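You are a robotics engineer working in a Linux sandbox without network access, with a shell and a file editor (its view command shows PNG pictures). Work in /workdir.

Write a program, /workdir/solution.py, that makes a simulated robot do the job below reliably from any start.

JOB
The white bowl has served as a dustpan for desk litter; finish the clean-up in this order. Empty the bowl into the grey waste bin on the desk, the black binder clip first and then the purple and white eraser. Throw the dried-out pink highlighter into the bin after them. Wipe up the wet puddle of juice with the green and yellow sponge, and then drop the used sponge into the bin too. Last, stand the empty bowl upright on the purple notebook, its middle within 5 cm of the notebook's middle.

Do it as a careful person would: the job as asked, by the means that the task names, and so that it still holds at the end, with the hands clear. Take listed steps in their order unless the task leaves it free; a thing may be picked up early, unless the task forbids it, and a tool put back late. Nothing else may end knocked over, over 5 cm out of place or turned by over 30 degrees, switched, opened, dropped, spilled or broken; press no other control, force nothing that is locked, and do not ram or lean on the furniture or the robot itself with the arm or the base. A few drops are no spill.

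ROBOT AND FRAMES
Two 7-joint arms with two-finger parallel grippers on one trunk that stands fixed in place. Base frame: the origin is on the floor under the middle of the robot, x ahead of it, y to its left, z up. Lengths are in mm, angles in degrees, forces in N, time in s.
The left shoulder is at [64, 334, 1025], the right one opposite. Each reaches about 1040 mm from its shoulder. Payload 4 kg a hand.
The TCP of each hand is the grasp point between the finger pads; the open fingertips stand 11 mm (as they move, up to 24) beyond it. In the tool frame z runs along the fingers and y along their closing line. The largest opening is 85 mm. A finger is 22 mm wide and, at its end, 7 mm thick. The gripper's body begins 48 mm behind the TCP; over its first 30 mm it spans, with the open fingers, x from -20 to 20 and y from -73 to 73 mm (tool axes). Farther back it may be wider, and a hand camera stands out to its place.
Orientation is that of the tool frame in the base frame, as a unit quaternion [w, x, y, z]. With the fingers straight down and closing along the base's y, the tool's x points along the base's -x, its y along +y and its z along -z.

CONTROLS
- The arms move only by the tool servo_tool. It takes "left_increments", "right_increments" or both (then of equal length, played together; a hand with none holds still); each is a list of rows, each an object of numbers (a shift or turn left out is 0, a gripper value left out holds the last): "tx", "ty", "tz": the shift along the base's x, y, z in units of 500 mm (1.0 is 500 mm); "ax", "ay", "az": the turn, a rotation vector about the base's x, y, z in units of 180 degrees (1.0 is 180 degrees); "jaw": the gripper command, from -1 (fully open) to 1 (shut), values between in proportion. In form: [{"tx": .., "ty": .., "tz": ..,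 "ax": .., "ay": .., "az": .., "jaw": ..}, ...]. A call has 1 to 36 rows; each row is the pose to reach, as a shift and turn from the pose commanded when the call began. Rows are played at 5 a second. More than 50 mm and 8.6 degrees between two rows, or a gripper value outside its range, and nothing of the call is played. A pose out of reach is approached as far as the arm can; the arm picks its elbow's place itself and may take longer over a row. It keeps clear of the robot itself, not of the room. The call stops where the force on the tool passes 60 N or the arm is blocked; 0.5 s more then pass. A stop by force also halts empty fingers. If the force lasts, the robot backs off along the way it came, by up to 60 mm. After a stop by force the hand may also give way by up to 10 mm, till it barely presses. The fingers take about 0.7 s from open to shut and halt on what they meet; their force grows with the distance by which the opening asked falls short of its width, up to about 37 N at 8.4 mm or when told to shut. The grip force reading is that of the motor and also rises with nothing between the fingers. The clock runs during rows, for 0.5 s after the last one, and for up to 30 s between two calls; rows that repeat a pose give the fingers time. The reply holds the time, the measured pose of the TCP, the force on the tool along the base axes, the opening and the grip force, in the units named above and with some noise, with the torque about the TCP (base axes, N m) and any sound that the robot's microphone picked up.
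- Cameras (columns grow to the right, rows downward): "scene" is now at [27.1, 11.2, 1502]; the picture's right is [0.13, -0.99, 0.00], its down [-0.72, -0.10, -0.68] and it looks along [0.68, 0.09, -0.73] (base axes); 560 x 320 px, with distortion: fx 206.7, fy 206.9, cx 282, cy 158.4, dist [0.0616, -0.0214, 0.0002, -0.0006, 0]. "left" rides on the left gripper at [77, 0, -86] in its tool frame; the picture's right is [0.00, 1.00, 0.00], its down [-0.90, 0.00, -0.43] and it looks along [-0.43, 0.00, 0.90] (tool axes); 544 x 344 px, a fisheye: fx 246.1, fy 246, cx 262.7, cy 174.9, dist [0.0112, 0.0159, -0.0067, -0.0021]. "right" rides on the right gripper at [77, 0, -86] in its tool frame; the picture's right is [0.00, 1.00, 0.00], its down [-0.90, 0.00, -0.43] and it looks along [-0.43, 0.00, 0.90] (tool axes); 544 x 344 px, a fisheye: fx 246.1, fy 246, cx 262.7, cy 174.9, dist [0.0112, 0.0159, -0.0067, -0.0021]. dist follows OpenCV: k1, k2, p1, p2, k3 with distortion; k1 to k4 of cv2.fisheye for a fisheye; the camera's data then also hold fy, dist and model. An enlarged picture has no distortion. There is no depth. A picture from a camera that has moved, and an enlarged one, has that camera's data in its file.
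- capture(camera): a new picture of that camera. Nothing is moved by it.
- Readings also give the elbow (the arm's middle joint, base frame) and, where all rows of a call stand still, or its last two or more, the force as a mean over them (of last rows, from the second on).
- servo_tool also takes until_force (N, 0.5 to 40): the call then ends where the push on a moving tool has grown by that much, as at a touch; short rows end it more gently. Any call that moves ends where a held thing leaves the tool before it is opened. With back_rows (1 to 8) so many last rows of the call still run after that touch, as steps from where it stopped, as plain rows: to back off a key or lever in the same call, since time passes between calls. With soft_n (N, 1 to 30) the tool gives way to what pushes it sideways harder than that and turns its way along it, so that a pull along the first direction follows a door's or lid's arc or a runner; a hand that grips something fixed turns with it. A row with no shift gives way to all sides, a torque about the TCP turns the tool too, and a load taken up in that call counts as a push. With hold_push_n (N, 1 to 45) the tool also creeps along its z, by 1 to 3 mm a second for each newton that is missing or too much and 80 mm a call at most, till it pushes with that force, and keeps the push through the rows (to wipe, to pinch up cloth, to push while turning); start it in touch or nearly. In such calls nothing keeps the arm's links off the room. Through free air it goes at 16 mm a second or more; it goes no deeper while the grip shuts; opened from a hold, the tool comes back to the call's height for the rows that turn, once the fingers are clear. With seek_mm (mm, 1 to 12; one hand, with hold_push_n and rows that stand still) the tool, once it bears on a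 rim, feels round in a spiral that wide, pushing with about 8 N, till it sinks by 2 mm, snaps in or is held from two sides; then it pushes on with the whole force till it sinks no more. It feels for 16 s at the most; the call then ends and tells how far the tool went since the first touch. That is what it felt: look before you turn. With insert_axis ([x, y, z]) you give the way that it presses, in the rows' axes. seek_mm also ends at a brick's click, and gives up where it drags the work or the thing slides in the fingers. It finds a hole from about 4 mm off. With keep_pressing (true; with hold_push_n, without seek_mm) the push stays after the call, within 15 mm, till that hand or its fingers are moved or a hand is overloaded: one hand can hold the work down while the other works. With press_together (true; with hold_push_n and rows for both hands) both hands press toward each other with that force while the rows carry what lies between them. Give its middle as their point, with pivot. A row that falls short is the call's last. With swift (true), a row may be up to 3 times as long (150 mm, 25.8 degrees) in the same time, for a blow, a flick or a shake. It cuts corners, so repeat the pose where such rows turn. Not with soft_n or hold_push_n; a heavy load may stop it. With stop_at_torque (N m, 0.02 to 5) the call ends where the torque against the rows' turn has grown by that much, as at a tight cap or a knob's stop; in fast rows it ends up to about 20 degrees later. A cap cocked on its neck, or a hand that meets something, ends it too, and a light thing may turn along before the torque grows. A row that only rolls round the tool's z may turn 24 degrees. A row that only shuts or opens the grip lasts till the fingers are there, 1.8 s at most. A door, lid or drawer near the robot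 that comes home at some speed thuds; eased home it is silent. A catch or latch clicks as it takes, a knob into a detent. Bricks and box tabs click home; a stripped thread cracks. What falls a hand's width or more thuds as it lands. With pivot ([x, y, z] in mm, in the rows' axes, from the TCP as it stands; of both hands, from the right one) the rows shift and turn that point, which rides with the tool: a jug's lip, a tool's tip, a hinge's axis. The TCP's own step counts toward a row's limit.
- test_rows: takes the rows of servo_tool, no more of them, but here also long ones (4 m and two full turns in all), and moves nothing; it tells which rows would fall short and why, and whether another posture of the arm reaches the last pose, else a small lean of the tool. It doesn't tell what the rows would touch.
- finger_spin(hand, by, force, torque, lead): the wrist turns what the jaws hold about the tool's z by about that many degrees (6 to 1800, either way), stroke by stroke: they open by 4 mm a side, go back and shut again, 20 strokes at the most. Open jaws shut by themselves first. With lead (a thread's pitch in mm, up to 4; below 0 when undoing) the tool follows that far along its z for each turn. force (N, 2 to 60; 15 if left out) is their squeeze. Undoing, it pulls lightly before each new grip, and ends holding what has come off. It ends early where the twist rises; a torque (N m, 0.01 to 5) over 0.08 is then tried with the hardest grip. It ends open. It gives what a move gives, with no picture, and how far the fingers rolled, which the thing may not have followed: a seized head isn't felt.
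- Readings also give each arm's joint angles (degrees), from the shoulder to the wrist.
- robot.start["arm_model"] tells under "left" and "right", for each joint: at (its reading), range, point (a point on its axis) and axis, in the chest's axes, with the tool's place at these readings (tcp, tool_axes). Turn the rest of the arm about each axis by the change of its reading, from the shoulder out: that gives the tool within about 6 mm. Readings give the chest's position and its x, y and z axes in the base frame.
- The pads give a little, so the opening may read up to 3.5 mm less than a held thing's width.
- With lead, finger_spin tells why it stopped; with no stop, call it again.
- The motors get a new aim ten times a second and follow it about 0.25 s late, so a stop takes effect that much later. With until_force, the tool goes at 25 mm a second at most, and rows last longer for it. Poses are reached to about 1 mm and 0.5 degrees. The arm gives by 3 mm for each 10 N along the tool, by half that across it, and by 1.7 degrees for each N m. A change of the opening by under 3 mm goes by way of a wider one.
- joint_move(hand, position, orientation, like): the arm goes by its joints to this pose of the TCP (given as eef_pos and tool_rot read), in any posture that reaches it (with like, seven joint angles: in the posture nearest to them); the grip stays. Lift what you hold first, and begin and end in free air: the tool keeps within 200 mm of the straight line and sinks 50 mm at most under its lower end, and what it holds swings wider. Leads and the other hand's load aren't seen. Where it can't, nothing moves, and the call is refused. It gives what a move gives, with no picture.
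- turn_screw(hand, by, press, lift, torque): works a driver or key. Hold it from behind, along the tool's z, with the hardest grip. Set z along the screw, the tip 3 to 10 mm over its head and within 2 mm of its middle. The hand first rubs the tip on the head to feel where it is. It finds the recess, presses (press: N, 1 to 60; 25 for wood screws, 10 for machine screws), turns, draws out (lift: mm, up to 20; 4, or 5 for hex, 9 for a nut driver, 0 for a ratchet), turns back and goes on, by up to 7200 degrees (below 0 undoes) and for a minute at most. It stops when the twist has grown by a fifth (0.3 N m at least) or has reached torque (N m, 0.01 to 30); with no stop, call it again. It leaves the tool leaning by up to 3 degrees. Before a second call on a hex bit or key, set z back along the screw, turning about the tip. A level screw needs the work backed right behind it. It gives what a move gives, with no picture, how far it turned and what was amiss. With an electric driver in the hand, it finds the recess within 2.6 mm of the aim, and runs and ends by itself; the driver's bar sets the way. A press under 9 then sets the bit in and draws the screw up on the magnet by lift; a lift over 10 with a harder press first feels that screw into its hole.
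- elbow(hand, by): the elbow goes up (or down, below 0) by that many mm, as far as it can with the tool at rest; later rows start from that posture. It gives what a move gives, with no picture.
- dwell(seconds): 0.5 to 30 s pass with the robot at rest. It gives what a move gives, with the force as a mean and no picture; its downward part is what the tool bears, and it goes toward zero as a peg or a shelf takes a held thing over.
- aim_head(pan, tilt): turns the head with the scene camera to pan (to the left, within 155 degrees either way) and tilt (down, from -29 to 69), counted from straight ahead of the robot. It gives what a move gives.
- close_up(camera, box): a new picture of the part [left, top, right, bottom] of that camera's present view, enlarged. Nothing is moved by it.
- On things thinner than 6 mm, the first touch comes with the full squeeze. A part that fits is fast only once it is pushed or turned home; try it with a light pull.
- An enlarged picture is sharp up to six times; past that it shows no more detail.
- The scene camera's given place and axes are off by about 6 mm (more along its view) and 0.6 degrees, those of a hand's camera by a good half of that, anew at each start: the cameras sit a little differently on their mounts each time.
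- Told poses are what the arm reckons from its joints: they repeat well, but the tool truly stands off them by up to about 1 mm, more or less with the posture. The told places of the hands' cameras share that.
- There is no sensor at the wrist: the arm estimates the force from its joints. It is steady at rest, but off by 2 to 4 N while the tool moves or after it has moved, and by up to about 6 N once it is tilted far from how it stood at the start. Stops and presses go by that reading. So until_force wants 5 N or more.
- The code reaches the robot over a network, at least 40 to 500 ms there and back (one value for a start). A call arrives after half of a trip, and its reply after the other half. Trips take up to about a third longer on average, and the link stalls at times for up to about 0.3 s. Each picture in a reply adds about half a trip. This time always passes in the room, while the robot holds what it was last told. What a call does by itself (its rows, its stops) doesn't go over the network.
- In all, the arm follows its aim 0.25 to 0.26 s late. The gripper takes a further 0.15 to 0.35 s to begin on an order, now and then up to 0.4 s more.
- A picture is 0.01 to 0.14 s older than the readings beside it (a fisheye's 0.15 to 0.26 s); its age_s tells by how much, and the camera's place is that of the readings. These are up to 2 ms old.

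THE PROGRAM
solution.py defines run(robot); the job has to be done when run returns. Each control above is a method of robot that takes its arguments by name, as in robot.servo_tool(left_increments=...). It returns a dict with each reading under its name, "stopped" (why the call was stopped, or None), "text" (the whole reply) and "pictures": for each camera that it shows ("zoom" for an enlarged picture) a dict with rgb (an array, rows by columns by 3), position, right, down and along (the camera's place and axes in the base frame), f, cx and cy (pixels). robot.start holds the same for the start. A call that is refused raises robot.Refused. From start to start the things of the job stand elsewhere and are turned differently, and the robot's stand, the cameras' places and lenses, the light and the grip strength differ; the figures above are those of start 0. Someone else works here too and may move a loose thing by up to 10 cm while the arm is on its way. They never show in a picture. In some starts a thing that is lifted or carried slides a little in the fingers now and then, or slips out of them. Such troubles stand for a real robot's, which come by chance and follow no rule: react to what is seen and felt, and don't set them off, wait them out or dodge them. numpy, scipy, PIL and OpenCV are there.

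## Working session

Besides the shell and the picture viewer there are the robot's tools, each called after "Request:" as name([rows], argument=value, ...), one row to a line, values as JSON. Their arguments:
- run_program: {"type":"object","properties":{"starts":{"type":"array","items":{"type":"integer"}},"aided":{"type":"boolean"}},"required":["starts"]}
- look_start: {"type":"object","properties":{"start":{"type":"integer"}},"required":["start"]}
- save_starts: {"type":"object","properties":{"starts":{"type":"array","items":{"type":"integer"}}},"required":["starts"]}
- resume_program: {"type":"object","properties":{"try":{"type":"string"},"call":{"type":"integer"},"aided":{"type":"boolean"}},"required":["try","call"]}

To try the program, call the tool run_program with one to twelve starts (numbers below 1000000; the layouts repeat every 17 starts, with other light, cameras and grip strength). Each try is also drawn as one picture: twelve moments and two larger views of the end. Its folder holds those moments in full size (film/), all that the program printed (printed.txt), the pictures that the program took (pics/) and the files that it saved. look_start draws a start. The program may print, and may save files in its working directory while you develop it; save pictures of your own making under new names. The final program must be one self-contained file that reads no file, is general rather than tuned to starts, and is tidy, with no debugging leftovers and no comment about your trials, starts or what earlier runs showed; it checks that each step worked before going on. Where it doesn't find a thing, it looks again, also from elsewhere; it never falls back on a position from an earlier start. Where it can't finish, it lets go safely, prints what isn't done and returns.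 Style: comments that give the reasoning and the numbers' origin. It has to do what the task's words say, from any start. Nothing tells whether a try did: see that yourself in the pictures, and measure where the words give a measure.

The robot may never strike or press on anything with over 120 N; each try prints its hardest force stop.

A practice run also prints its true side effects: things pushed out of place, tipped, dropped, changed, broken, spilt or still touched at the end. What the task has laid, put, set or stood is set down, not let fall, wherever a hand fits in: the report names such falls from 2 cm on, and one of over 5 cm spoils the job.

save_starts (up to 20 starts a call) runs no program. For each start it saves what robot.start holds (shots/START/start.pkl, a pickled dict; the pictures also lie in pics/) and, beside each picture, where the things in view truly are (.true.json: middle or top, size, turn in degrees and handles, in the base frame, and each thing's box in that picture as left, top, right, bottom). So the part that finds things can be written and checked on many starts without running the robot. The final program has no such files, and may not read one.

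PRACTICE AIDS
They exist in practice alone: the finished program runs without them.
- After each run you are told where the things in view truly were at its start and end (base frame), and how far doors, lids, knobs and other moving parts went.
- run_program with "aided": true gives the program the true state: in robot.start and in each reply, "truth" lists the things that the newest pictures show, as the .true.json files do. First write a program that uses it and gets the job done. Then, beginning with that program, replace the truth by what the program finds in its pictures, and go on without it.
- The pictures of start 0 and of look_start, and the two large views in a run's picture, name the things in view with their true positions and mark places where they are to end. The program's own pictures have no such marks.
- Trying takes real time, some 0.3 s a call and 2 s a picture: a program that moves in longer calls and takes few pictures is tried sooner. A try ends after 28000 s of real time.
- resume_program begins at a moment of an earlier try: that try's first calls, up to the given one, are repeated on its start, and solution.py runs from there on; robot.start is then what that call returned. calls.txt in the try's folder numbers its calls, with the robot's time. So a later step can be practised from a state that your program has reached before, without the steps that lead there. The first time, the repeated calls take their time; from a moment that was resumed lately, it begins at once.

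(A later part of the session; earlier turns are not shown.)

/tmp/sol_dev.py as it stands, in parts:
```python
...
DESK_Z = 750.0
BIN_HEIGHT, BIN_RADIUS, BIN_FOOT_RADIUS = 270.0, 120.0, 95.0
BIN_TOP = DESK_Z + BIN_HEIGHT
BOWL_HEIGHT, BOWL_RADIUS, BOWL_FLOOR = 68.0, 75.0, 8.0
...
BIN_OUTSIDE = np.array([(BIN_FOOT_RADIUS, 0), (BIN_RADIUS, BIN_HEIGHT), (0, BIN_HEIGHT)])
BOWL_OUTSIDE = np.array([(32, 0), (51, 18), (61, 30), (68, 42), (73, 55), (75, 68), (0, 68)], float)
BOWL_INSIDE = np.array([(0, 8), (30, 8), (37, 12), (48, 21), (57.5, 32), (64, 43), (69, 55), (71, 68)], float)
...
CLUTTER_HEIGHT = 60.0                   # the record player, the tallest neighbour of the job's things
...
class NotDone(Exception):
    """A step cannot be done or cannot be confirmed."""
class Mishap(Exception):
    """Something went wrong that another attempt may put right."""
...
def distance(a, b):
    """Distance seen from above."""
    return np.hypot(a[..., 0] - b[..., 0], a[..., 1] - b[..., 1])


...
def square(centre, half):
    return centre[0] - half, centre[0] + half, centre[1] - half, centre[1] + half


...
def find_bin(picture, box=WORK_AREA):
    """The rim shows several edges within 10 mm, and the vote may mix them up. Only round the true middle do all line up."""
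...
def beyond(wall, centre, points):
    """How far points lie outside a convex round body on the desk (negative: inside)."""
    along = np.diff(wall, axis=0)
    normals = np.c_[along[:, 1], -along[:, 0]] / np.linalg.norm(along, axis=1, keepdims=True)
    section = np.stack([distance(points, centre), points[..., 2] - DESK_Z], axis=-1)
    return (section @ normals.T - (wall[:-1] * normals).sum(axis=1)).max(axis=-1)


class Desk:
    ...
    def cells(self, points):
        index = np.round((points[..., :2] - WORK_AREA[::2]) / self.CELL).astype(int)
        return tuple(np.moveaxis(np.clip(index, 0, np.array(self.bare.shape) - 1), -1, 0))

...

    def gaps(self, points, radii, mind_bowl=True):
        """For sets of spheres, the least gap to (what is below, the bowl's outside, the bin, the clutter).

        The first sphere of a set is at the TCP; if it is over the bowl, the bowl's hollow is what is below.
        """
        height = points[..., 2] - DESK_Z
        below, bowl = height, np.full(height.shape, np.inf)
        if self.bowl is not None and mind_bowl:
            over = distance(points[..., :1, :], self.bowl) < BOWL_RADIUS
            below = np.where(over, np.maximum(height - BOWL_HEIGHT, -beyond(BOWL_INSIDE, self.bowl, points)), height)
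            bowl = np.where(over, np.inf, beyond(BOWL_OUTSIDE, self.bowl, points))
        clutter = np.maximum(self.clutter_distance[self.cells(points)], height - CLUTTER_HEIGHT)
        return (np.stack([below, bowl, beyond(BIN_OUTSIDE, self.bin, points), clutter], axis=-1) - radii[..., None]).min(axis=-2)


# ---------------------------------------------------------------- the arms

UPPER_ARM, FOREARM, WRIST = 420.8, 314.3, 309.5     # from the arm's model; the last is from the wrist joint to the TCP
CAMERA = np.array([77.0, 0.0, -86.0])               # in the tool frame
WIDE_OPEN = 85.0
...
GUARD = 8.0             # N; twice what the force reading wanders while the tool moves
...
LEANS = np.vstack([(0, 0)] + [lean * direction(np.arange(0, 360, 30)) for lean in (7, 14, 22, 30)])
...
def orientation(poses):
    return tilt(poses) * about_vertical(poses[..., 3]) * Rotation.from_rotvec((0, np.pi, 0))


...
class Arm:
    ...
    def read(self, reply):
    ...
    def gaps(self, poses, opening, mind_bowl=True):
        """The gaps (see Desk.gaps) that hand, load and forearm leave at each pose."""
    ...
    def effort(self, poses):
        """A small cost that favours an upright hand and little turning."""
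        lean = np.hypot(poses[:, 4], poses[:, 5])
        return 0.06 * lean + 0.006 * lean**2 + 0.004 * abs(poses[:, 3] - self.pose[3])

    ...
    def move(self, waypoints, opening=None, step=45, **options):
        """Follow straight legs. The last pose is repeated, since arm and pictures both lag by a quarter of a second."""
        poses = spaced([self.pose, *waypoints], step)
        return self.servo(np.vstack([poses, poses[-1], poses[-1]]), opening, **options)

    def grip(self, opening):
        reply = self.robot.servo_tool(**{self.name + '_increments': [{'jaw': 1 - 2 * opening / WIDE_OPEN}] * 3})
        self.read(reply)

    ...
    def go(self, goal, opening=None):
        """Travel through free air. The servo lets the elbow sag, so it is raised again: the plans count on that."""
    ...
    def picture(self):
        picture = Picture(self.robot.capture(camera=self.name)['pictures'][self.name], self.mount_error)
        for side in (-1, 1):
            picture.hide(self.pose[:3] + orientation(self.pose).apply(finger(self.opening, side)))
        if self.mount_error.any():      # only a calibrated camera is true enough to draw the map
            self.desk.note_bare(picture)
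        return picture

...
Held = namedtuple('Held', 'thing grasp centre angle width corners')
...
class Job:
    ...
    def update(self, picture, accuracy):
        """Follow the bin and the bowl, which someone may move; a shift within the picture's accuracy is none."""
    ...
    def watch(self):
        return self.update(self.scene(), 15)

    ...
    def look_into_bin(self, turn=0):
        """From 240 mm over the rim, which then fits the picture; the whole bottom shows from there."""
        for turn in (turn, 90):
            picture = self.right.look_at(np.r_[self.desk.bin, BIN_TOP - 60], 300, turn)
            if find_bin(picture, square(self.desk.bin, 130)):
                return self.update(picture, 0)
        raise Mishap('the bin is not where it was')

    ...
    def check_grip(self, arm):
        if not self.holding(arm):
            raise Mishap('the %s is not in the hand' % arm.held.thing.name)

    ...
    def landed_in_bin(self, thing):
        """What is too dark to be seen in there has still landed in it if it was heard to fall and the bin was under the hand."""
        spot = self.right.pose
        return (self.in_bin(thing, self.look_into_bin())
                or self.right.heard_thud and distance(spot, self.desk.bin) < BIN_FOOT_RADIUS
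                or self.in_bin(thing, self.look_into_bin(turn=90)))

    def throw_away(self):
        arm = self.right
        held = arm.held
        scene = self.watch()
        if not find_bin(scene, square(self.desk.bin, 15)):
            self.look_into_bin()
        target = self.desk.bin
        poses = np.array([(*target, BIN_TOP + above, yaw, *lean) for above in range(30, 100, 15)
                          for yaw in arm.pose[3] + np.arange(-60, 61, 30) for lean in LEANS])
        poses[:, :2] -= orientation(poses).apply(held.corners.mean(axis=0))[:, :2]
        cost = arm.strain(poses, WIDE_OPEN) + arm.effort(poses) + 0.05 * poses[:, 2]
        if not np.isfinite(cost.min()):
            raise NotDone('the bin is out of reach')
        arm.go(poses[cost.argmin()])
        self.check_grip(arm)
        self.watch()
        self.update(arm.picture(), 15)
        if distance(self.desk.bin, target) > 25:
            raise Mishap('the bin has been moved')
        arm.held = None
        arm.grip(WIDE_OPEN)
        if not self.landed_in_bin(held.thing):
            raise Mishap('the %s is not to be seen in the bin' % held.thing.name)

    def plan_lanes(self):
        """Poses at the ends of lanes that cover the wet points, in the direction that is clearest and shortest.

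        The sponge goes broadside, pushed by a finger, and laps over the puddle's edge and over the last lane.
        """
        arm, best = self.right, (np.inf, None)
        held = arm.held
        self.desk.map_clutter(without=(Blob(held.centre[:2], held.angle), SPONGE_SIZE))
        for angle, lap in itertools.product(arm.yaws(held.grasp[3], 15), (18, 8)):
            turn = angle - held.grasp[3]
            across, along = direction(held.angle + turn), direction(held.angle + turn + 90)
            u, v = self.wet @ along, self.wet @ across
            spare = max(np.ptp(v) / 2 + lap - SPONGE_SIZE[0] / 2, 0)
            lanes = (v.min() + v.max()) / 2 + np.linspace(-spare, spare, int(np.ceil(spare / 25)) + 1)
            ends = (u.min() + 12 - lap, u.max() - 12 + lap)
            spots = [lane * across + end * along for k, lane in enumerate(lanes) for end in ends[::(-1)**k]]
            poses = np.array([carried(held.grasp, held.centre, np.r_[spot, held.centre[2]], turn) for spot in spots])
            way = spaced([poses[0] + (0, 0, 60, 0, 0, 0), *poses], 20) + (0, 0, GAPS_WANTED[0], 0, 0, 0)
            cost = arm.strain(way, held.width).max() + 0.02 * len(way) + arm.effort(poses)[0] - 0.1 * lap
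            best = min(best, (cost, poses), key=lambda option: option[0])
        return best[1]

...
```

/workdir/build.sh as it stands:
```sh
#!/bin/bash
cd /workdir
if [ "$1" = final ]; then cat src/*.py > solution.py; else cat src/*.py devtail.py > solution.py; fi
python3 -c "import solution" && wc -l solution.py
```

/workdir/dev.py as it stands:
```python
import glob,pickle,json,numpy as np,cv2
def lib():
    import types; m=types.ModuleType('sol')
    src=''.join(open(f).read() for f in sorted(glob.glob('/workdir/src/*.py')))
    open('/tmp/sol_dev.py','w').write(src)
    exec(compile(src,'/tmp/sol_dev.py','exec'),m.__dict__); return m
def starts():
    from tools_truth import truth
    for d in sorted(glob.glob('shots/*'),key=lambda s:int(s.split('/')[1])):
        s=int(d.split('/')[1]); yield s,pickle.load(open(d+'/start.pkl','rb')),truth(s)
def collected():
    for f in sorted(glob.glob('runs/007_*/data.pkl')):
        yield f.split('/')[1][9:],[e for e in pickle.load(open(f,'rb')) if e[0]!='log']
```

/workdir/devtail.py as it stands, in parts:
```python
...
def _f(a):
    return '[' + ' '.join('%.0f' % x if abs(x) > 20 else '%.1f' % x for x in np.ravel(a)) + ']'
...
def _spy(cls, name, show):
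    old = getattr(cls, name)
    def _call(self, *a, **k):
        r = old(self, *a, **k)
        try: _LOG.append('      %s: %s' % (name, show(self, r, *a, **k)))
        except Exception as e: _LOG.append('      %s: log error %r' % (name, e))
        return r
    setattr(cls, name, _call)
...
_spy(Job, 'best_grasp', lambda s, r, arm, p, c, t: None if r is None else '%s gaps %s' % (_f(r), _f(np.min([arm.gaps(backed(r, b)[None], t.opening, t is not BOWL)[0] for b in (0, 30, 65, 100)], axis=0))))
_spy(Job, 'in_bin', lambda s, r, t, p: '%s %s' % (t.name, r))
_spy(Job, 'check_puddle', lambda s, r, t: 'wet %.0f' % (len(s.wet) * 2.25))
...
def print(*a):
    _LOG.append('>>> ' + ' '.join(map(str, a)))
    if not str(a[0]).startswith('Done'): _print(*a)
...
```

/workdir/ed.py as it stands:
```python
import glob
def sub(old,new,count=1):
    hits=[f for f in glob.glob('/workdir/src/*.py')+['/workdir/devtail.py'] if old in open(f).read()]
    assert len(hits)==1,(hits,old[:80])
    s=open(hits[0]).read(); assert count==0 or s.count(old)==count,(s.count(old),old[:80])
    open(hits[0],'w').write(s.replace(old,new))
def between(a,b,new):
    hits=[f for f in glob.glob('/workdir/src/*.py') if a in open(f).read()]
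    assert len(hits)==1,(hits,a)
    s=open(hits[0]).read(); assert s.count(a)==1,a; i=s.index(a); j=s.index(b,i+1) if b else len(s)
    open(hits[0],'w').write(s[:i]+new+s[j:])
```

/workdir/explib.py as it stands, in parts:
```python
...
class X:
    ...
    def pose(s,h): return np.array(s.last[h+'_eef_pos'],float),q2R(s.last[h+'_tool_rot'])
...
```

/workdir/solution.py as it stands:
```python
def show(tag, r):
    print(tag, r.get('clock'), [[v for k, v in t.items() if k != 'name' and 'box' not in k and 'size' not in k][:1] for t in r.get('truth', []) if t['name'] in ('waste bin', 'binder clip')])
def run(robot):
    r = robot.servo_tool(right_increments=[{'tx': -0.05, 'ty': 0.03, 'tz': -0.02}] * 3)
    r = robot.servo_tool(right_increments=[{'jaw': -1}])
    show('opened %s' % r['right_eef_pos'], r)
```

```bash
cd /workdir && cat > /tmp/x.py <<'E'
from ed import *
sub('''BOWL_OUTSIDE = np.array([(32, 0)''','''BIN_INSIDE = np.array([(0, 4), (BIN_FOOT_RADIUS - 7, 4), (BIN_RADIUS - 10, BIN_HEIGHT)])
BOWL_OUTSIDE = np.array([(32, 0)''')
between("    def gaps(self, points, radii","\n\n# ---------------------------------------------------------------- the arms",'''    def gaps(self, points, radii, mind_bowl=True):
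        """For sets of spheres, the least gap to (what is below, the bowl's outside, the bin, the clutter).

        The first sphere of a set is at the TCP. If it is over the bowl or the bin, their hollows count, not their outsides.
        """
        height = points[..., 2] - DESK_Z
        below, bowl = height, np.full(height.shape, np.inf)
        if self.bowl is not None and mind_bowl:
            over = distance(points[..., :1, :], self.bowl) < BOWL_RADIUS
            below = np.where(over, np.maximum(height - BOWL_HEIGHT, -beyond(BOWL_INSIDE, self.bowl, points)), height)
            bowl = np.where(over, np.inf, beyond(BOWL_OUTSIDE, self.bowl, points))
        waste_bin = np.where(distance(points[..., :1, :], self.bin) < BIN_FOOT_RADIUS,
                             np.maximum(height - BIN_HEIGHT, -beyond(BIN_INSIDE, self.bin, points)),
                             beyond(BIN_OUTSIDE, self.bin, points))
        clutter = np.maximum(self.clutter_distance[self.cells(points)], height - CLUTTER_HEIGHT)
        return (np.stack([below, bowl, waste_bin, clutter], axis=-1) - radii[..., None]).min(axis=-2)
''')
between("    def throw_away(self):","    def plan_lanes",'''    def plan_release(self):
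        """A pose over the bin, and how far the hand can go down from it: a long fall may jolt the light bin out of place.

        The fall is left at 120 mm or more, so that the landing is heard.
        """
        arm = self.right
        choices = np.array([(shift, yaw, *lean) for shift in range(-40, 41, 10) for yaw in arm.pose[3] + np.arange(-60, 61, 30)
                            for lean in LEANS])
        poses = np.c_[np.tile([*self.desk.bin, BIN_TOP + 60], (len(choices), 1)), choices[:, 1:]]
        poses[:, :2] -= orientation(poses).apply(choices[:, :1] * (1, 0, 0) + (0, 0, -50))[:, :2]
        depths = np.array([0, 40, 70, 100, 130, 160, 190])
        strain = np.maximum.accumulate([arm.strain(poses - (0, 0, depth, 0, 0, 0), WIDE_OPEN) for depth in depths])
        cost = np.where(depths[:, None] > 60, strain + arm.effort(poses) - 0.04 * depths[:, None], np.inf)
        if not np.isfinite(cost.min()):
            raise NotDone('the bin is out of reach')
        level, best = np.unravel_index(cost.argmin(), cost.shape)
        return poses[best], depths[level]

    def throw_away(self):
        arm, thing = self.right, self.right.held.thing
        scene = self.watch()
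        if not find_bin(scene, square(self.desk.bin, 15)):
            self.look_into_bin()
        expected = self.desk.bin
        above, depth = self.plan_release()
        arm.go(above)
        self.check_grip(arm)
        self.watch()
        self.update(arm.picture(), 0)
        if distance(self.desk.bin, expected) > 20:
            raise Mishap('the bin has been moved')
        above[:2] += self.desk.bin - expected
        arm.move([above, above - (0, 0, depth, 0, 0, 0)], step=10, until_force=GUARD)
        if arm.pose[2] > BIN_TOP:
            raise Mishap('the hand did not get into the bin')
        arm.held = None
        arm.grip(WIDE_OPEN)
        arm.move([above], step=25)
        if not self.landed_in_bin(thing):
            raise Mishap('the %s is not to be seen in the bin' % thing.name)

''')
sub("_spy(Job, 'in_bin'","_spy(Job, 'plan_release', lambda s, r: '%s depth %d gaps %s' % (_f(r[0]), r[1], _f(np.min([s.right.gaps((r[0] - (0, 0, d, 0, 0, 0))[None], 85)[0] for d in range(0, r[1] + 1, 10)], axis=0))))\n_spy(Job, 'in_bin'")
E
PYTHONPATH=. python3 /tmp/x.py && ./build.sh && cat > t26.py <<'E'
import pickle,numpy as np,itertools,time
from dev import lib
m=lib()
st=pickle.load(open('shots/0/start.pkl','rb'))
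R=type('R',(),{'start':st})
for b in [(575,150),(575,100),(525,150),(422,141),(496,183),(524,52),(600,220),(650,150),(560,260)]:
  out=[]
  for thing,slide in ((m.CLIP,0),(m.HIGHLIGHTER,0),(m.HIGHLIGHTER,48),(m.HIGHLIGHTER,-48),(m.SPONGE,22)):
    for yaw in (-60,-250):
      j=m.Job(R); j.desk.bin=np.array(b,float); a=j.right; a.pose=np.array([550,-150,880,yaw,0,0.])
      c=np.array(list(itertools.product((-1,0,1),(-1,1),(-1,1))))*thing.size/2+(slide,0,15)
      a.held=m.Held(thing,a.pose,None,0,20,c); t=time.time()
      try:
        p,d=j.plan_release(); g=min(a.gaps((p-(0,0,k,0,0,0))[None],85)[0][2] for k in range(0,d+1,10)); out.append('%3d/%2.0f/%2.0f'%(d,g,np.hypot(*p[4:])))
      except m.NotDone: out.append('   none  ')
  print(b,' '.join(out),'%.1fs'%(time.time()-t))
E
python3 t26.py
```

```text
Traceback (most recent call last):
  File "/tmp/x.py", line 4, in <module>
    between("    def gaps(self, points, radii","\n\n# ---------------------------------------------------------------- the arms",'''    def gaps(self, points, radii, mind_bowl=True):
    ~~~~~~~^^^^^^^^^^^^^^^^^^^^^^^^^^^^^^^^^^^^^^^^^^^^^^^^^^^^^^^^^^^^^^^^^^^^^^^^^^^^^^^^^^^^^^^^^^^^^^^^^^^^^^^^^^^^^^^^^^^^^^^^^^^^^^^^^^^^^^^^^^^^^^^^^^^^^^^^^^^^^^^^^^^^^^^^^^^
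  File "/workdir/ed.py", line 10, in between
    s=open(hits[0]).read(); assert s.count(a)==1,a; i=s.index(a); j=s.index(b,i+1) if b else len(s)
                                                                    ~~~~~~~^^^^^^^
ValueError: substring not found
python3.13: can't open file '/workdir/t26.py': [Errno 2] No such file or directory
```

```bash
cd /workdir && python3 - <<'E'
s=open('/tmp/x.py').read()
a=s.index("sub('''BOWL_OUTSIDE"); b=s.index('between("    def gaps')
s=s[:a]+s[b:]
s=s.replace('"\\n\\n# ---------------------------------------------------------------- the arms"','None')
s=s.replace(".min(axis=-2)\n''')",".min(axis=-2)\n\n''')")
open('/tmp/x.py','w').write(s)
E
PYTHONPATH=. python3 /tmp/x.py && ./build.sh && cat > t26.py <<'E'
import pickle,numpy as np,itertools,time
from dev import lib
m=lib()
st=pickle.load(open('shots/0/start.pkl','rb'))
R=type('R',(),{'start':st})
for b in [(575,150),(575,100),(525,150),(422,141),(496,183),(524,52),(600,220),(650,150),(560,260)]:
  out=[]
  for thing,slide in ((m.CLIP,0),(m.HIGHLIGHTER,0),(m.HIGHLIGHTER,48),(m.HIGHLIGHTER,-48),(m.SPONGE,22)):
    for yaw in (-60,-250):
      j=m.Job(R); j.desk.bin=np.array(b,float); a=j.right; a.pose=np.array([550,-150,880,yaw,0,0.])
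      c=np.array(list(itertools.product((-1,0,1),(-1,1),(-1,1))))*thing.size/2+(slide,0,15)
      a.held=m.Held(thing,a.pose,None,0,20,c); t=time.time()
      try:
        p,d=j.plan_release(); g=min(a.gaps((p-(0,0,k,0,0,0))[None],85)[0][2] for k in range(0,d+1,10)); out.append('%3d/%2.0f/%2.0f'%(d,g,np.hypot(*p[4:])))
      except m.NotDone: out.append('   none  ')
  print(b,' '.join(out),'%.1fs'%(time.time()-t))
E
python3 t26.py; grep -n BIN_INSIDE src/*
```

```text
1330 solution.py
(575, 150) 190/23/22 160/24/22 160/20/22 160/20/22  70/24/14 130/21/22 190/23/22  70/24/14  70/24/14 130/21/22 0.3s
(575, 100) 190/24/14 190/20/14 190/24/14 190/20/14  70/25/ 7 100/21/14 190/23/22 190/22/22 190/18/14 190/19/14 0.3s
(525, 150) 190/24/14 190/20/14 190/24/14 190/20/14  70/25/ 7 100/21/14 190/23/22 190/22/22 190/18/14 190/19/14 0.3s
(422, 141) 190/20/ 0 190/20/ 0 190/24/ 7 190/24/ 7 160/18/ 0 160/18/ 0 100/23/ 0 100/23/ 0 190/20/ 0 190/20/ 0 0.3s
(496, 183) 190/24/14 190/20/14 190/24/14 190/20/14  70/25/ 7 100/21/14 190/23/22 190/22/22 190/18/14 190/19/14 0.3s
(524, 52) 190/20/ 0 190/20/ 0 190/24/ 7 190/24/ 7 160/18/ 0 160/18/ 0 100/23/ 0 100/23/ 0 190/20/ 0 190/20/ 0 0.3s
(600, 220) 100/24/30  70/27/30 100/24/30  70/27/30  70/24/30  70/20/30 100/18/30  70/19/30 100/21/30  70/26/30 0.3s
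(650, 150) 130/20/30 130/22/30 130/20/30 130/22/30  70/24/30  70/20/30 100/18/30  70/19/30 130/17/30 100/20/30 0.3s
(560, 260) 100/24/30  70/26/30 100/24/30  70/21/30  70/24/30  70/20/30 100/18/30  70/18/30 100/21/30  70/26/30 0.3s
src/00_head.py:24:BIN_INSIDE = np.array([(0, 4), (BIN_FOOT_RADIUS - 7, 4), (BIN_RADIUS - 10, BIN_HEIGHT)])
src/30_desk.py:68:                             np.maximum(height - BIN_HEIGHT, -beyond(BIN_INSIDE, self.bin, points)),
```

Request:
run_program(starts=[323,324,325,326,327,328,329,330,331,332,333,334])

```text
start 323: the program ran to its end; ended at 254 s after 131 calls; force stops 0; side effects: none; picture: runs/026_start323/film.png
truly, at the start (base frame, mm): binder clip middle [494.0, -123.0, 766.0], turned -102.0 degrees; waste bin middle [525.0, 100.0, 885.0], turned -90.0 degrees; eraser middle [506.0, -130.0, 770.0], turned -103.0 degrees; highlighter middle [640.0, -130.0, 758.0], turned -90.0 degrees; sponge middle [476.0, -508.0, 766.0]; cereal bowl middle [494.0, -128.0, 784.0], turned 168.0 degrees; notebook middle [550.0, 412.0, 756.0], turned 160.0 degrees
truly, at the end (base frame, mm): waste bin middle [525.0, 100.0, 885.0], turned -90.0 degrees; cereal bowl middle [543.0, 414.0, 797.0], turned -118.0 degrees; notebook middle [550.0, 412.0, 756.0], turned 160.0 degrees; left tempo fader middle [452.0, -808.0, 791.0], slid to 18.0 (shut 0.0, open 36.0); left play key middle [435.0, -832.0, 787.0], slid to -0.0 (shut 0.0, open 2.0)
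truly, parts that move: tape recorder lid turns from 0 (shut) to 100 (open) degrees: -0 at the start, -0 to -0 on the way, -0 at the end; tape stop key slides from 0 (shut) to 2 (open) mm: -0 at the start, -0 to -0 on the way, -0 at the end; tape rewind key slides from 0 (shut) to 2 (open) mm: -0 at the start, -0 to -0 on the way, -0 at the end; tape play key slides from 0 (shut) to 2 (open) mm: -0 at the start, -0 to -0 on the way, -0 at the end; speed switch slides from 0 (shut) to 30 (open) mm: 0 at the start, 0 to 0 on the way, 0 at the end; tape record key slides from 0 (shut) to 2 (open) mm: -0 at the start, -0 to -0 on the way, -0 at the end; platter turns from 0 (shut) to 360 (open) degrees: -0 at the start, -0 to -0 on the way, -0 at the end; top desk drawers desk drawer slides from 0 (shut) to 385 (open) mm: 0 at the start, 0 to 0 on the way, 0 at the end
steps done 7 clock 254.2 cpu 15

start 324: the program ran to its end; ended at 266 s after 134 calls; force stops 0; side effects: none; picture: runs/026_start324/film.png
truly, at the start (base frame, mm): binder clip middle [500.0, -358.0, 766.0], turned -174.0 degrees; waste bin middle [524.0, 52.0, 885.0], turned 91.0 degrees; eraser middle [496.0, -371.0, 770.0], turned -175.0 degrees; highlighter middle [690.0, -130.0, 758.0], turned -90.0 degrees; sponge middle [686.0, -500.0, 766.0]; cereal bowl middle [495.0, -359.0, 784.0], turned 96.0 degrees; notebook middle [542.0, 472.0, 756.0], turned -31.0 degrees
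truly, at the end (base frame, mm): waste bin middle [524.0, 52.0, 885.0], turned 91.0 degrees; cereal bowl middle [547.0, 470.0, 797.0], turned -153.0 degrees; notebook middle [542.0, 472.0, 756.0], turned -31.0 degrees
truly, parts that move: record player start key slides from 0 (shut) to 2 (open) mm: -0 at the start, -0 to -0 on the way, -0 at the end; record player volume knob turns from -140 (shut) to 140 (open) degrees: -140 at the start, -140 to -140 on the way, -140 at the end; speed switch slides from 0 (shut) to 30 (open) mm: 0 at the start, 0 to 0 on the way, 0 at the end; platter turns from 0 (shut) to 360 (open) degrees: -0 at the start, -0 to -0 on the way, -0 at the end; tonearm turns from 14 (shut) to -2 (open) degrees: 13.9 at the start, 13.9 to 13.9 on the way, 13.9 at the end; tape recorder lid turns from 0 (shut) to 100 (open) degrees: -0 at the start, -0 to -0 on the way, -0 at the end; tape stop key slides from 0 (shut) to 2 (open) mm: -0 at the start, -0 to -0 on the way, -0 at the end; top desk drawers desk drawer slides from 0 (shut) to 385 (open) mm: 0 at the start, 0 to 0 on the way, 0 at the end
steps done 7 clock 266.0 cpu 15

start 325: the program ran to its end; ended at 265 s after 132 calls; force stops 0; side effects: none; picture: runs/026_start325/film.png
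truly, at the start (base frame, mm): binder clip middle [463.0, -244.0, 766.0], turned 90.0 degrees; waste bin middle [525.0, 50.0, 885.0], turned -90.0 degrees; eraser middle [450.0, -239.0, 770.0], turned 89.0 degrees; highlighter middle [606.0, -138.0, 758.0], turned 34.0 degrees; sponge middle [608.0, -564.0, 766.0]; cereal bowl middle [462.0, -239.0, 784.0], turned 0.0 degrees; notebook middle [517.0, 408.0, 756.0], turned -128.0 degrees
truly, at the end (base frame, mm): waste bin middle [525.0, 50.0, 885.0], turned -90.0 degrees; cereal bowl middle [512.0, 409.0, 797.0], turned 76.0 degrees; notebook middle [517.0, 408.0, 756.0], turned -128.0 degrees
truly, parts that move: tape stop key slides from 0 (shut) to 2 (open) mm: -0 at the start, -0 to -0 on the way, -0 at the end; speed switch slides from 0 (shut) to 30 (open) mm: 0 at the start, 0 to 0 on the way, 0 at the end; tape rewind key slides from 0 (shut) to 2 (open) mm: -0 at the start, -0 to -0 on the way, -0 at the end; tape play key slides from 0 (shut) to 2 (open) mm: -0 at the start, -0 to -0 on the way, -0 at the end; tape record key slides from 0 (shut) to 2 (open) mm: -0 at the start, -0 to -0 on the way, -0 at the end; record player start key slides from 0 (shut) to 2 (open) mm: -0 at the start, -0 to -0 on the way, -0 at the end; platter turns from 0 (shut) to 360 (open) degrees: -0 at the start, -0 to -0 on the way, -0 at the end; tape recorder lid turns from 0 (shut) to 100 (open) degrees: -0 at the start, -0 to -0 on the way, -0 at the end
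steps done 7 clock 265.4 cpu 15

start 326: the program ran to its end; ended at 287 s after 133 calls; force stops 0; side effects: none; picture: runs/026_start326/film.png
truly, at the start (base frame, mm): binder clip middle [423.0, -138.0, 766.0], turned -179.0 degrees; waste bin middle [422.0, 141.0, 885.0], turned 4.0 degrees; eraser middle [418.0, -151.0, 770.0], turned 180.0 degrees; highlighter middle [590.0, -80.0, 758.0], turned -90.0 degrees; sponge middle [435.0, -387.0, 766.0]; cereal bowl middle [418.0, -139.0, 784.0], turned 91.0 degrees; notebook middle [461.0, 463.0, 756.0], turned 162.0 degrees
truly, at the end (base frame, mm): binder clip middle [459.0, 210.0, 756.0], turned -127.0 degrees; waste bin middle [422.0, 141.0, 885.0], turned 4.0 degrees; highlighter middle [465.0, 152.0, 762.0], turned -51.0 degrees; sponge middle [433.0, 116.0, 779.0]; cereal bowl middle [453.0, 458.0, 797.0], turned -120.0 degrees; notebook middle [461.0, 463.0, 756.0], turned 162.0 degrees; left tempo fader middle [402.0, -758.0, 791.0], slid to 18.0 (shut 0.0, open 36.0); left play key middle [385.0, -782.0, 787.0], slid to -0.0 (shut 0.0, open 2.0); left deck first pad middle [419.0, -780.0, 787.0], slid to -0.0 (shut 0.0, open 2.0); left cue key middle [384.0, -808.0, 787.0], slid to -0.0 (shut 0.0, open 2.0); left deck second pad middle [418.0, -799.0, 787.0], slid to -0.0 (shut 0.0, open 2.0); left beat key middle [384.0, -834.0, 787.0], slid to -0.0 (shut 0.0, open 2.0); left deck third pad middle [418.0, -819.0, 787.0], slid to -0.0 (shut 0.0, open 2.0); left jog wheel middle [479.0, -802.0, 793.0], turned to -0.0 degrees (shut 0.0, open 360.0); left deck fourth pad middle [418.0, -838.0, 787.0], slid to -0.0 (shut 0.0, open 2.0); crossfader middle [381.0,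 -871.0, 792.0], slid to 0.8 (shut 0.0, open 42.0)
truly, parts that move: tape stop key slides from 0 (shut) to 2 (open) mm: -0 at the start, -0 to -0 on the way, -0 at the end; speed switch slides from 0 (shut) to 30 (open) mm: 0 at the start, 0 to 0 on the way, 0 at the end; tape rewind key slides from 0 (shut) to 2 (open) mm: -0 at the start, -0 to -0 on the way, -0 at the end; tape play key slides from 0 (shut) to 2 (open) mm: -0 at the start, -0 to -0 on the way, -0 at the end; tape record key slides from 0 (shut) to 2 (open) mm: -0 at the start, -0 to -0 on the way, -0 at the end; record player start key slides from 0 (shut) to 2 (open) mm: -0 at the start, -0 to -0 on the way, -0 at the end; platter turns from 0 (shut) to 360 (open) degrees: -0 at the start, -0 to -0 on the way, -0 at the end; tape recorder lid turns from 0 (shut) to 100 (open) degrees: -0 at the start, -0 to -0 on the way, -0 at the end
steps done 7 clock 287.1 cpu 15

start 327: the program ran to its end; ended at 292 s after 134 calls; force stops 0; side effects: bowl was dropped, not set down; picture: runs/026_start327/film.png
truly, at the start (base frame, mm): binder clip middle [570.0, -121.0, 766.0], turned 0.0 degrees; waste bin middle [575.0, 150.0, 885.0], turned -90.0 degrees; eraser middle [575.0, -108.0, 770.0], turned -1.0 degrees; highlighter middle [649.0, -17.0, 758.0], turned -174.0 degrees; sponge middle [534.0, -275.0, 766.0]; cereal bowl middle [575.0, -120.0, 784.0], turned -90.0 degrees; notebook middle [525.0, 410.0, 756.0], turned -58.0 degrees
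truly, at the end (base frame, mm): waste bin middle [575.0, 150.0, 885.0], turned -90.0 degrees; cereal bowl middle [307.0, -16.0, 35.0], turned -122.0 degrees; notebook middle [525.0, 410.0, 756.0], turned -58.0 degrees; left tempo fader middle [502.0, -758.0, 791.0], slid to 18.0 (shut 0.0, open 36.0); left play key middle [485.0, -782.0, 787.0], slid to -0.0 (shut 0.0, open 2.0); left pad mode key middle [503.0, -780.0, 787.0], slid to -0.0 (shut 0.0, open 2.0); left cue key middle [484.0, -808.0, 787.0], slid to -0.0 (shut 0.0, open 2.0)
truly, parts that move: platter turns from 0 (shut) to 360 (open) degrees: -0 at the start, -0 to -0 on the way, -0 at the end; tape stop key slides from 0 (shut) to 2 (open) mm: -0 at the start, -0 to -0 on the way, -0 at the end; tape rewind key slides from 0 (shut) to 2 (open) mm: -0 at the start, -0 to -0 on the way, -0 at the end; tape play key slides from 0 (shut) to 2 (open) mm: -0 at the start, -0 to -0 on the way, -0 at the end; speed switch slides from 0 (shut) to 30 (open) mm: 0 at the start, 0 to 0 on the way, 0 at the end; tape record key slides from 0 (shut) to 2 (open) mm: -0 at the start, -0 to -0 on the way, -0 at the end; tape recorder lid turns from 0 (shut) to 100 (open) degrees: -0 at the start, -0 to -0 on the way, -0 at the end; record player start key slides from 0 (shut) to 2 (open) mm: -0 at the start, -0 to -0 on the way, -0 at the end
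Trying again: the left arm was stopped on its way
Giving up: the bowl is nowhere to be seen. Not done: stand the bowl on the notebook.
steps done 6 clock 291.9 cpu 16

start 328: the program ran to its end; ended at 274 s after 124 calls; force stops 0; side effects: none; picture: runs/026_start328/film.png
truly, at the start (base frame, mm): binder clip middle [459.0, -143.0, 766.0], turned -9.0 degrees; waste bin middle [520.0, 89.0, 885.0], turned -4.0 degrees; eraser middle [466.0, -131.0, 770.0], turned -10.0 degrees; highlighter middle [640.0, -130.0, 758.0], turned -90.0 degrees; sponge middle [435.0, -429.0, 766.0]; cereal bowl middle [464.0, -143.0, 784.0], turned -99.0 degrees; notebook middle [483.0, 407.0, 756.0], turned 92.0 degrees
truly, at the end (base frame, mm): waste bin middle [520.0, 89.0, 885.0], turned -4.0 degrees; cereal bowl middle [485.0, 400.0, 797.0], turned -24.0 degrees; notebook middle [483.0, 407.0, 756.0], turned 92.0 degrees; left tempo fader middle [452.0, -808.0, 791.0], slid to 18.0 (shut 0.0, open 36.0); left play key middle [435.0, -832.0, 787.0], slid to -0.0 (shut 0.0, open 2.0)
truly, parts that move: tape stop key slides from 0 (shut) to 2 (open) mm: -0 at the start, -0 to -0 on the way, -0 at the end; tape rewind key slides from 0 (shut) to 2 (open) mm: -0 at the start, -0 to -0 on the way, -0 at the end; speed switch slides from 0 (shut) to 30 (open) mm: 0 at the start, 0 to 0 on the way, 0 at the end; tape play key slides from 0 (shut) to 2 (open) mm: -0 at the start, -0 to -0 on the way, -0 at the end; tape record key slides from 0 (shut) to 2 (open) mm: -0 at the start, -0 to -0 on the way, -0 at the end; tape recorder lid turns from 0 (shut) to 100 (open) degrees: -0 at the start, -0 to -0 on the way, -0 at the end; platter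 turns from 0 (shut) to 360 (open) degrees: -0 at the start, -0 to -0 on the way, -0 at the end; record player start key slides from 0 (shut) to 2 (open) mm: -0 at the start, -0 to -0 on the way, -0 at the end
steps done 7 clock 273.4 cpu 15

start 329: the program ran to its end; ended at 257 s after 129 calls; force stops 0; side effects: none; picture: runs/026_start329/film.png
truly, at the start (base frame, mm): binder clip middle [596.0, -149.0, 766.0], turned 26.0 degrees; waste bin middle [537.0, 136.0, 885.0], turned 78.0 degrees; eraser middle [595.0, -136.0, 770.0], turned 25.0 degrees; highlighter middle [454.0, -185.0, 758.0], turned -91.0 degrees; sponge middle [485.0, -526.0, 766.0]; cereal bowl middle [600.0, -146.0, 784.0], turned -64.0 degrees; notebook middle [581.0, 415.0, 756.0], turned -163.0 degrees
truly, at the end (base frame, mm): waste bin middle [537.0, 136.0, 885.0], turned 78.0 degrees; cereal bowl middle [571.0, 407.0, 797.0], turned 88.0 degrees; notebook middle [581.0, 415.0, 756.0], turned -163.0 degrees
truly, parts that move: tape recorder lid turns from 0 (shut) to 100 (open) degrees: -0 at the start, -0 to -0 on the way, -0 at the end; platter turns from 0 (shut) to 360 (open) degrees: -0 at the start, -0 to -0 on the way, -0 at the end; tape stop key slides from 0 (shut) to 2 (open) mm: -0 at the start, -0 to -0 on the way, -0 at the end; tape rewind key slides from 0 (shut) to 2 (open) mm: -0 at the start, -0 to -0 on the way, -0 at the end; tape play key slides from 0 (shut) to 2 (open) mm: -0 at the start, -0 to -0 on the way, -0 at the end; tape record key slides from 0 (shut) to 2 (open) mm: -0 at the start, -0 to -0 on the way, -0 at the end; speed switch slides from 0 (shut) to 30 (open) mm: 0 at the start, 0 to 0 on the way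, 0 at the end; top desk drawers desk drawer slides from 0 (shut) to 385 (open) mm: 0 at the start, 0 to 0 on the way, 0 at the end
steps done 7 clock 257.1 cpu 14

start 330: the program ran to its end; ended at 262 s after 125 calls; force stops 0; side effects: none; picture: runs/026_start330/film.png
truly, at the start (base frame, mm): binder clip middle [506.0, -141.0, 766.0], turned 59.0 degrees; waste bin middle [525.0, 100.0, 885.0], turned -90.0 degrees; eraser middle [498.0, -130.0, 770.0], turned 58.0 degrees; highlighter middle [640.0, -130.0, 758.0], turned -90.0 degrees; sponge middle [611.0, -496.0, 766.0]; cereal bowl middle [508.0, -136.0, 784.0], turned -31.0 degrees; notebook middle [564.0, 368.0, 756.0], turned 5.0 degrees
truly, at the end (base frame, mm): waste bin middle [525.0, 100.0, 885.0], turned -90.0 degrees; cereal bowl middle [558.0, 370.0, 797.0], turned 134.0 degrees; notebook middle [564.0, 368.0, 756.0], turned 5.0 degrees; left tempo fader middle [452.0, -808.0, 791.0], slid to 18.0 (shut 0.0, open 36.0); left play key middle [435.0, -832.0, 787.0], slid to -0.0 (shut 0.0, open 2.0)
truly, parts that move: tape stop key slides from 0 (shut) to 2 (open) mm: -0 at the start, -0 to -0 on the way, -0 at the end; tape rewind key slides from 0 (shut) to 2 (open) mm: -0 at the start, -0 to -0 on the way, -0 at the end; tape play key slides from 0 (shut) to 2 (open) mm: -0 at the start, -0 to -0 on the way, -0 at the end; tape recorder lid turns from 0 (shut) to 100 (open) degrees: -0 at the start, -0 to -0 on the way, -0 at the end; speed switch slides from 0 (shut) to 30 (open) mm: 0 at the start, 0 to 0 on the way, 0 at the end; tape record key slides from 0 (shut) to 2 (open) mm: -0 at the start, -0 to -0 on the way, -0 at the end; platter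 turns from 0 (shut) to 360 (open) degrees: -0 at the start, -0 to -0 on the way, -0 at the end; record player start key slides from 0 (shut) to 2 (open) mm: -0 at the start, -0 to -0 on the way, -0 at the end
steps done 7 clock 261.8 cpu 15

start 331: the program ran to its end; ended at 246 s after 123 calls; force stops 0; side effects: none; picture: runs/026_start331/film.png
truly, at the start (base frame, mm): binder clip middle [464.0, -175.0, 766.0], turned 177.0 degrees; waste bin middle [480.0, 91.0, 885.0], turned 82.0 degrees; eraser middle [459.0, -187.0, 770.0], turned 176.0 degrees; highlighter middle [623.0, -183.0, 758.0], turned -73.0 degrees; sponge middle [453.0, -423.0, 766.0]; cereal bowl middle [459.0, -175.0, 784.0], turned 88.0 degrees; notebook middle [600.0, 489.0, 756.0], turned -112.0 degrees
truly, at the end (base frame, mm): waste bin middle [480.0, 91.0, 885.0], turned 82.0 degrees; cereal bowl middle [593.0, 490.0, 797.0], turned 158.0 degrees; notebook middle [600.0, 489.0, 756.0], turned -112.0 degrees; left tempo fader middle [452.0, -808.0, 791.0], slid to 18.0 (shut 0.0, open 36.0); left play key middle [435.0, -832.0, 787.0], slid to -0.0 (shut 0.0, open 2.0)
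truly, parts that move: tape stop key slides from 0 (shut) to 2 (open) mm: -0 at the start, -0 to -0 on the way, -0 at the end; tape rewind key slides from 0 (shut) to 2 (open) mm: -0 at the start, -0 to -0 on the way, -0 at the end; speed switch slides from 0 (shut) to 30 (open) mm: 0 at the start, 0 to 0 on the way, 0 at the end; tape play key slides from 0 (shut) to 2 (open) mm: -0 at the start, -0 to -0 on the way, -0 at the end; tape record key slides from 0 (shut) to 2 (open) mm: -0 at the start, -0 to -0 on the way, -0 at the end; tape recorder lid turns from 0 (shut) to 100 (open) degrees: -0 at the start, -0 to -0 on the way, -0 at the end; record player start key slides from 0 (shut) to 2 (open) mm: -0 at the start, -0 to -0 on the way, -0 at the end; platter turns from 0 (shut) to 360 (open) degrees: -0 at the start, -0 to -0 on the way, -0 at the end
steps done 7 clock 246.2 cpu 14

start 332: the program ran to its end; ended at 323 s after 145 calls; force stops 0; side effects: none; picture: runs/026_start332/film.png
truly, at the start (base frame, mm): binder clip middle [530.0, -70.0, 766.0], turned 83.0 degrees; waste bin middle [496.0, 183.0, 885.0], turned -80.0 degrees; eraser middle [518.0, -64.0, 770.0], turned 82.0 degrees; highlighter middle [640.0, -80.0, 758.0], turned -90.0 degrees; sponge middle [442.0, -219.0, 766.0]; cereal bowl middle [530.0, -65.0, 784.0], turned -7.0 degrees; notebook middle [470.0, 455.0, 756.0], turned 4.0 degrees
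truly, at the end (base frame, mm): waste bin middle [496.0, 183.0, 885.0], turned -80.0 degrees; sponge middle [551.0, 210.0, 786.0]; cereal bowl middle [463.0, 441.0, 797.0], turned -125.0 degrees; notebook middle [470.0, 455.0, 756.0], turned 4.0 degrees; left tempo fader middle [452.0, -758.0, 791.0], slid to 18.0 (shut 0.0, open 36.0); left play key middle [435.0, -782.0, 787.0], slid to -0.0 (shut 0.0, open 2.0); left pad mode key middle [453.0, -780.0, 787.0], slid to -0.0 (shut 0.0, open 2.0); left cue key middle [434.0, -808.0, 787.0], slid to -0.0 (shut 0.0, open 2.0); left deck first pad middle [469.0, -780.0, 787.0], slid to -0.0 (shut 0.0, open 2.0); left deck second pad middle [468.0, -799.0, 787.0], slid to -0.0 (shut 0.0, open 2.0); left beat key middle [434.0, -834.0, 787.0], slid to -0.0 (shut 0.0, open 2.0); left deck third pad middle [468.0, -819.0, 787.0], slid to -0.0 (shut 0.0, open 2.0)
truly, parts that move: tape record key slides from 0 (shut) to 2 (open) mm: -0 at the start, -0 to -0 on the way, -0 at the end; tape recorder lid turns from 0 (shut) to 100 (open) degrees: -0 at the start, -0 to -0 on the way, -0 at the end; tape stop key slides from 0 (shut) to 2 (open) mm: -0 at the start, -0 to -0 on the way, -0 at the end; tape rewind key slides from 0 (shut) to 2 (open) mm: -0 at the start, -0 to -0 on the way, -0 at the end; tape play key slides from 0 (shut) to 2 (open) mm: -0 at the start, -0 to -0 on the way, -0 at the end; speed switch slides from 0 (shut) to 30 (open) mm: 0 at the start, 0 to 0 on the way, 0 at the end; platter turns from 0 (shut) to 360 (open) degrees: -0 at the start, -0 to -0 on the way, -0 at the end; top desk drawers desk drawer slides from 0 (shut) to 385 (open) mm: 0 at the start, 0 to 0 on the way, 0 at the end
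Trying again: the highlighter is not in the hand
steps done 7 clock 322.8 cpu 18

start 333: the program ran to its end; ended at 303 s after 135 calls; force stops 0; side effects: none; picture: runs/026_start333/film.png
truly, at the start (base frame, mm): binder clip middle [543.0, -155.0, 766.0], turned -81.0 degrees; waste bin middle [525.0, 126.0, 885.0], turned -95.0 degrees; eraser middle [556.0, -158.0, 770.0], turned -82.0 degrees; highlighter middle [690.0, -130.0, 758.0], turned -90.0 degrees; sponge middle [528.0, -465.0, 766.0]; cereal bowl middle [544.0, -160.0, 784.0], turned -171.0 degrees; notebook middle [574.0, 396.0, 756.0], turned 73.0 degrees
truly, at the end (base frame, mm): waste bin middle [525.0, 126.0, 885.0], turned -95.0 degrees; cereal bowl middle [569.0, 394.0, 797.0], turned -6.0 degrees; notebook middle [574.0, 396.0, 756.0], turned 73.0 degrees
truly, parts that move: tape stop key slides from 0 (shut) to 2 (open) mm: -0 at the start, -0 to -0 on the way, -0 at the end; tape rewind key slides from 0 (shut) to 2 (open) mm: -0 at the start, -0 to -0 on the way, -0 at the end; tape play key slides from 0 (shut) to 2 (open) mm: -0 at the start, -0 to -0 on the way, -0 at the end; speed switch slides from 0 (shut) to 30 (open) mm: 0 at the start, 0 to 0 on the way, 0 at the end; tape record key slides from 0 (shut) to 2 (open) mm: -0 at the start, -0 to -0 on the way, -0 at the end; platter turns from 0 (shut) to 360 (open) degrees: -0 at the start, -0 to -0 on the way, -0 at the end; tape recorder lid turns from 0 (shut) to 100 (open) degrees: -0 at the start, -0 to -0 on the way, -0 at the end; record player start key slides from 0 (shut) to 2 (open) mm: -0 at the start, -0 to -0 on the way, -0 at the end
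steps done 7 clock 302.8 cpu 15

start 334: the program ran to its end; ended at 267 s after 136 calls; force stops 0; side effects: none; picture: runs/026_start334/film.png
truly, at the start (base frame, mm): binder clip middle [520.0, -121.0, 766.0], turned 0.0 degrees; waste bin middle [525.0, 150.0, 885.0], turned -90.0 degrees; eraser middle [525.0, -108.0, 770.0], turned -1.0 degrees; highlighter middle [570.0, -11.0, 758.0], turned -13.0 degrees; sponge middle [462.0, -305.0, 766.0]; cereal bowl middle [525.0, -120.0, 784.0], turned -90.0 degrees; notebook middle [636.0, 517.0, 756.0], turned 13.0 degrees
truly, at the end (base frame, mm): waste bin middle [525.0, 150.0, 885.0], turned -90.0 degrees; cereal bowl middle [639.0, 514.0, 797.0], turned -58.0 degrees; notebook middle [636.0, 517.0, 756.0], turned 13.0 degrees; left tempo fader middle [452.0, -758.0, 791.0], slid to 18.0 (shut 0.0, open 36.0); left play key middle [435.0, -782.0, 787.0], slid to -0.0 (shut 0.0, open 2.0); left pad mode key middle [453.0, -780.0, 787.0], slid to -0.0 (shut 0.0, open 2.0); left cue key middle [434.0, -808.0, 787.0], slid to -0.0 (shut 0.0, open 2.0); left deck first pad middle [469.0, -780.0, 787.0], slid to -0.0 (shut 0.0, open 2.0); left deck second pad middle [468.0, -799.0, 787.0], slid to -0.0 (shut 0.0, open 2.0); left beat key middle [434.0, -834.0, 787.0], slid to -0.0 (shut 0.0, open 2.0); left deck third pad middle [468.0, -819.0, 787.0], slid to -0.0 (shut 0.0, open 2.0)
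truly, parts that move: platter turns from 0 (shut) to 360 (open) degrees: -0 at the start, -0 to -0 on the way, -0 at the end; tape stop key slides from 0 (shut) to 2 (open) mm: -0 at the start, -0 to -0 on the way, -0 at the end; speed switch slides from 0 (shut) to 30 (open) mm: 0 at the start, 0 to 0 on the way, 0 at the end; tape rewind key slides from 0 (shut) to 2 (open) mm: -0 at the start, -0 to -0 on the way, -0 at the end; tape play key slides from 0 (shut) to 2 (open) mm: -0 at the start, -0 to -0 on the way, -0 at the end; tape record key slides from 0 (shut) to 2 (open) mm: -0 at the start, -0 to -0 on the way, -0 at the end; tape recorder lid turns from 0 (shut) to 100 (open) degrees: -0 at the start, -0 to -0 on the way, -0 at the end; record player start key slides from 0 (shut) to 2 (open) mm: -0 at the start, -0 to -0 on the way, -0 at the end
steps done 7 clock 266.6 cpu 15
```

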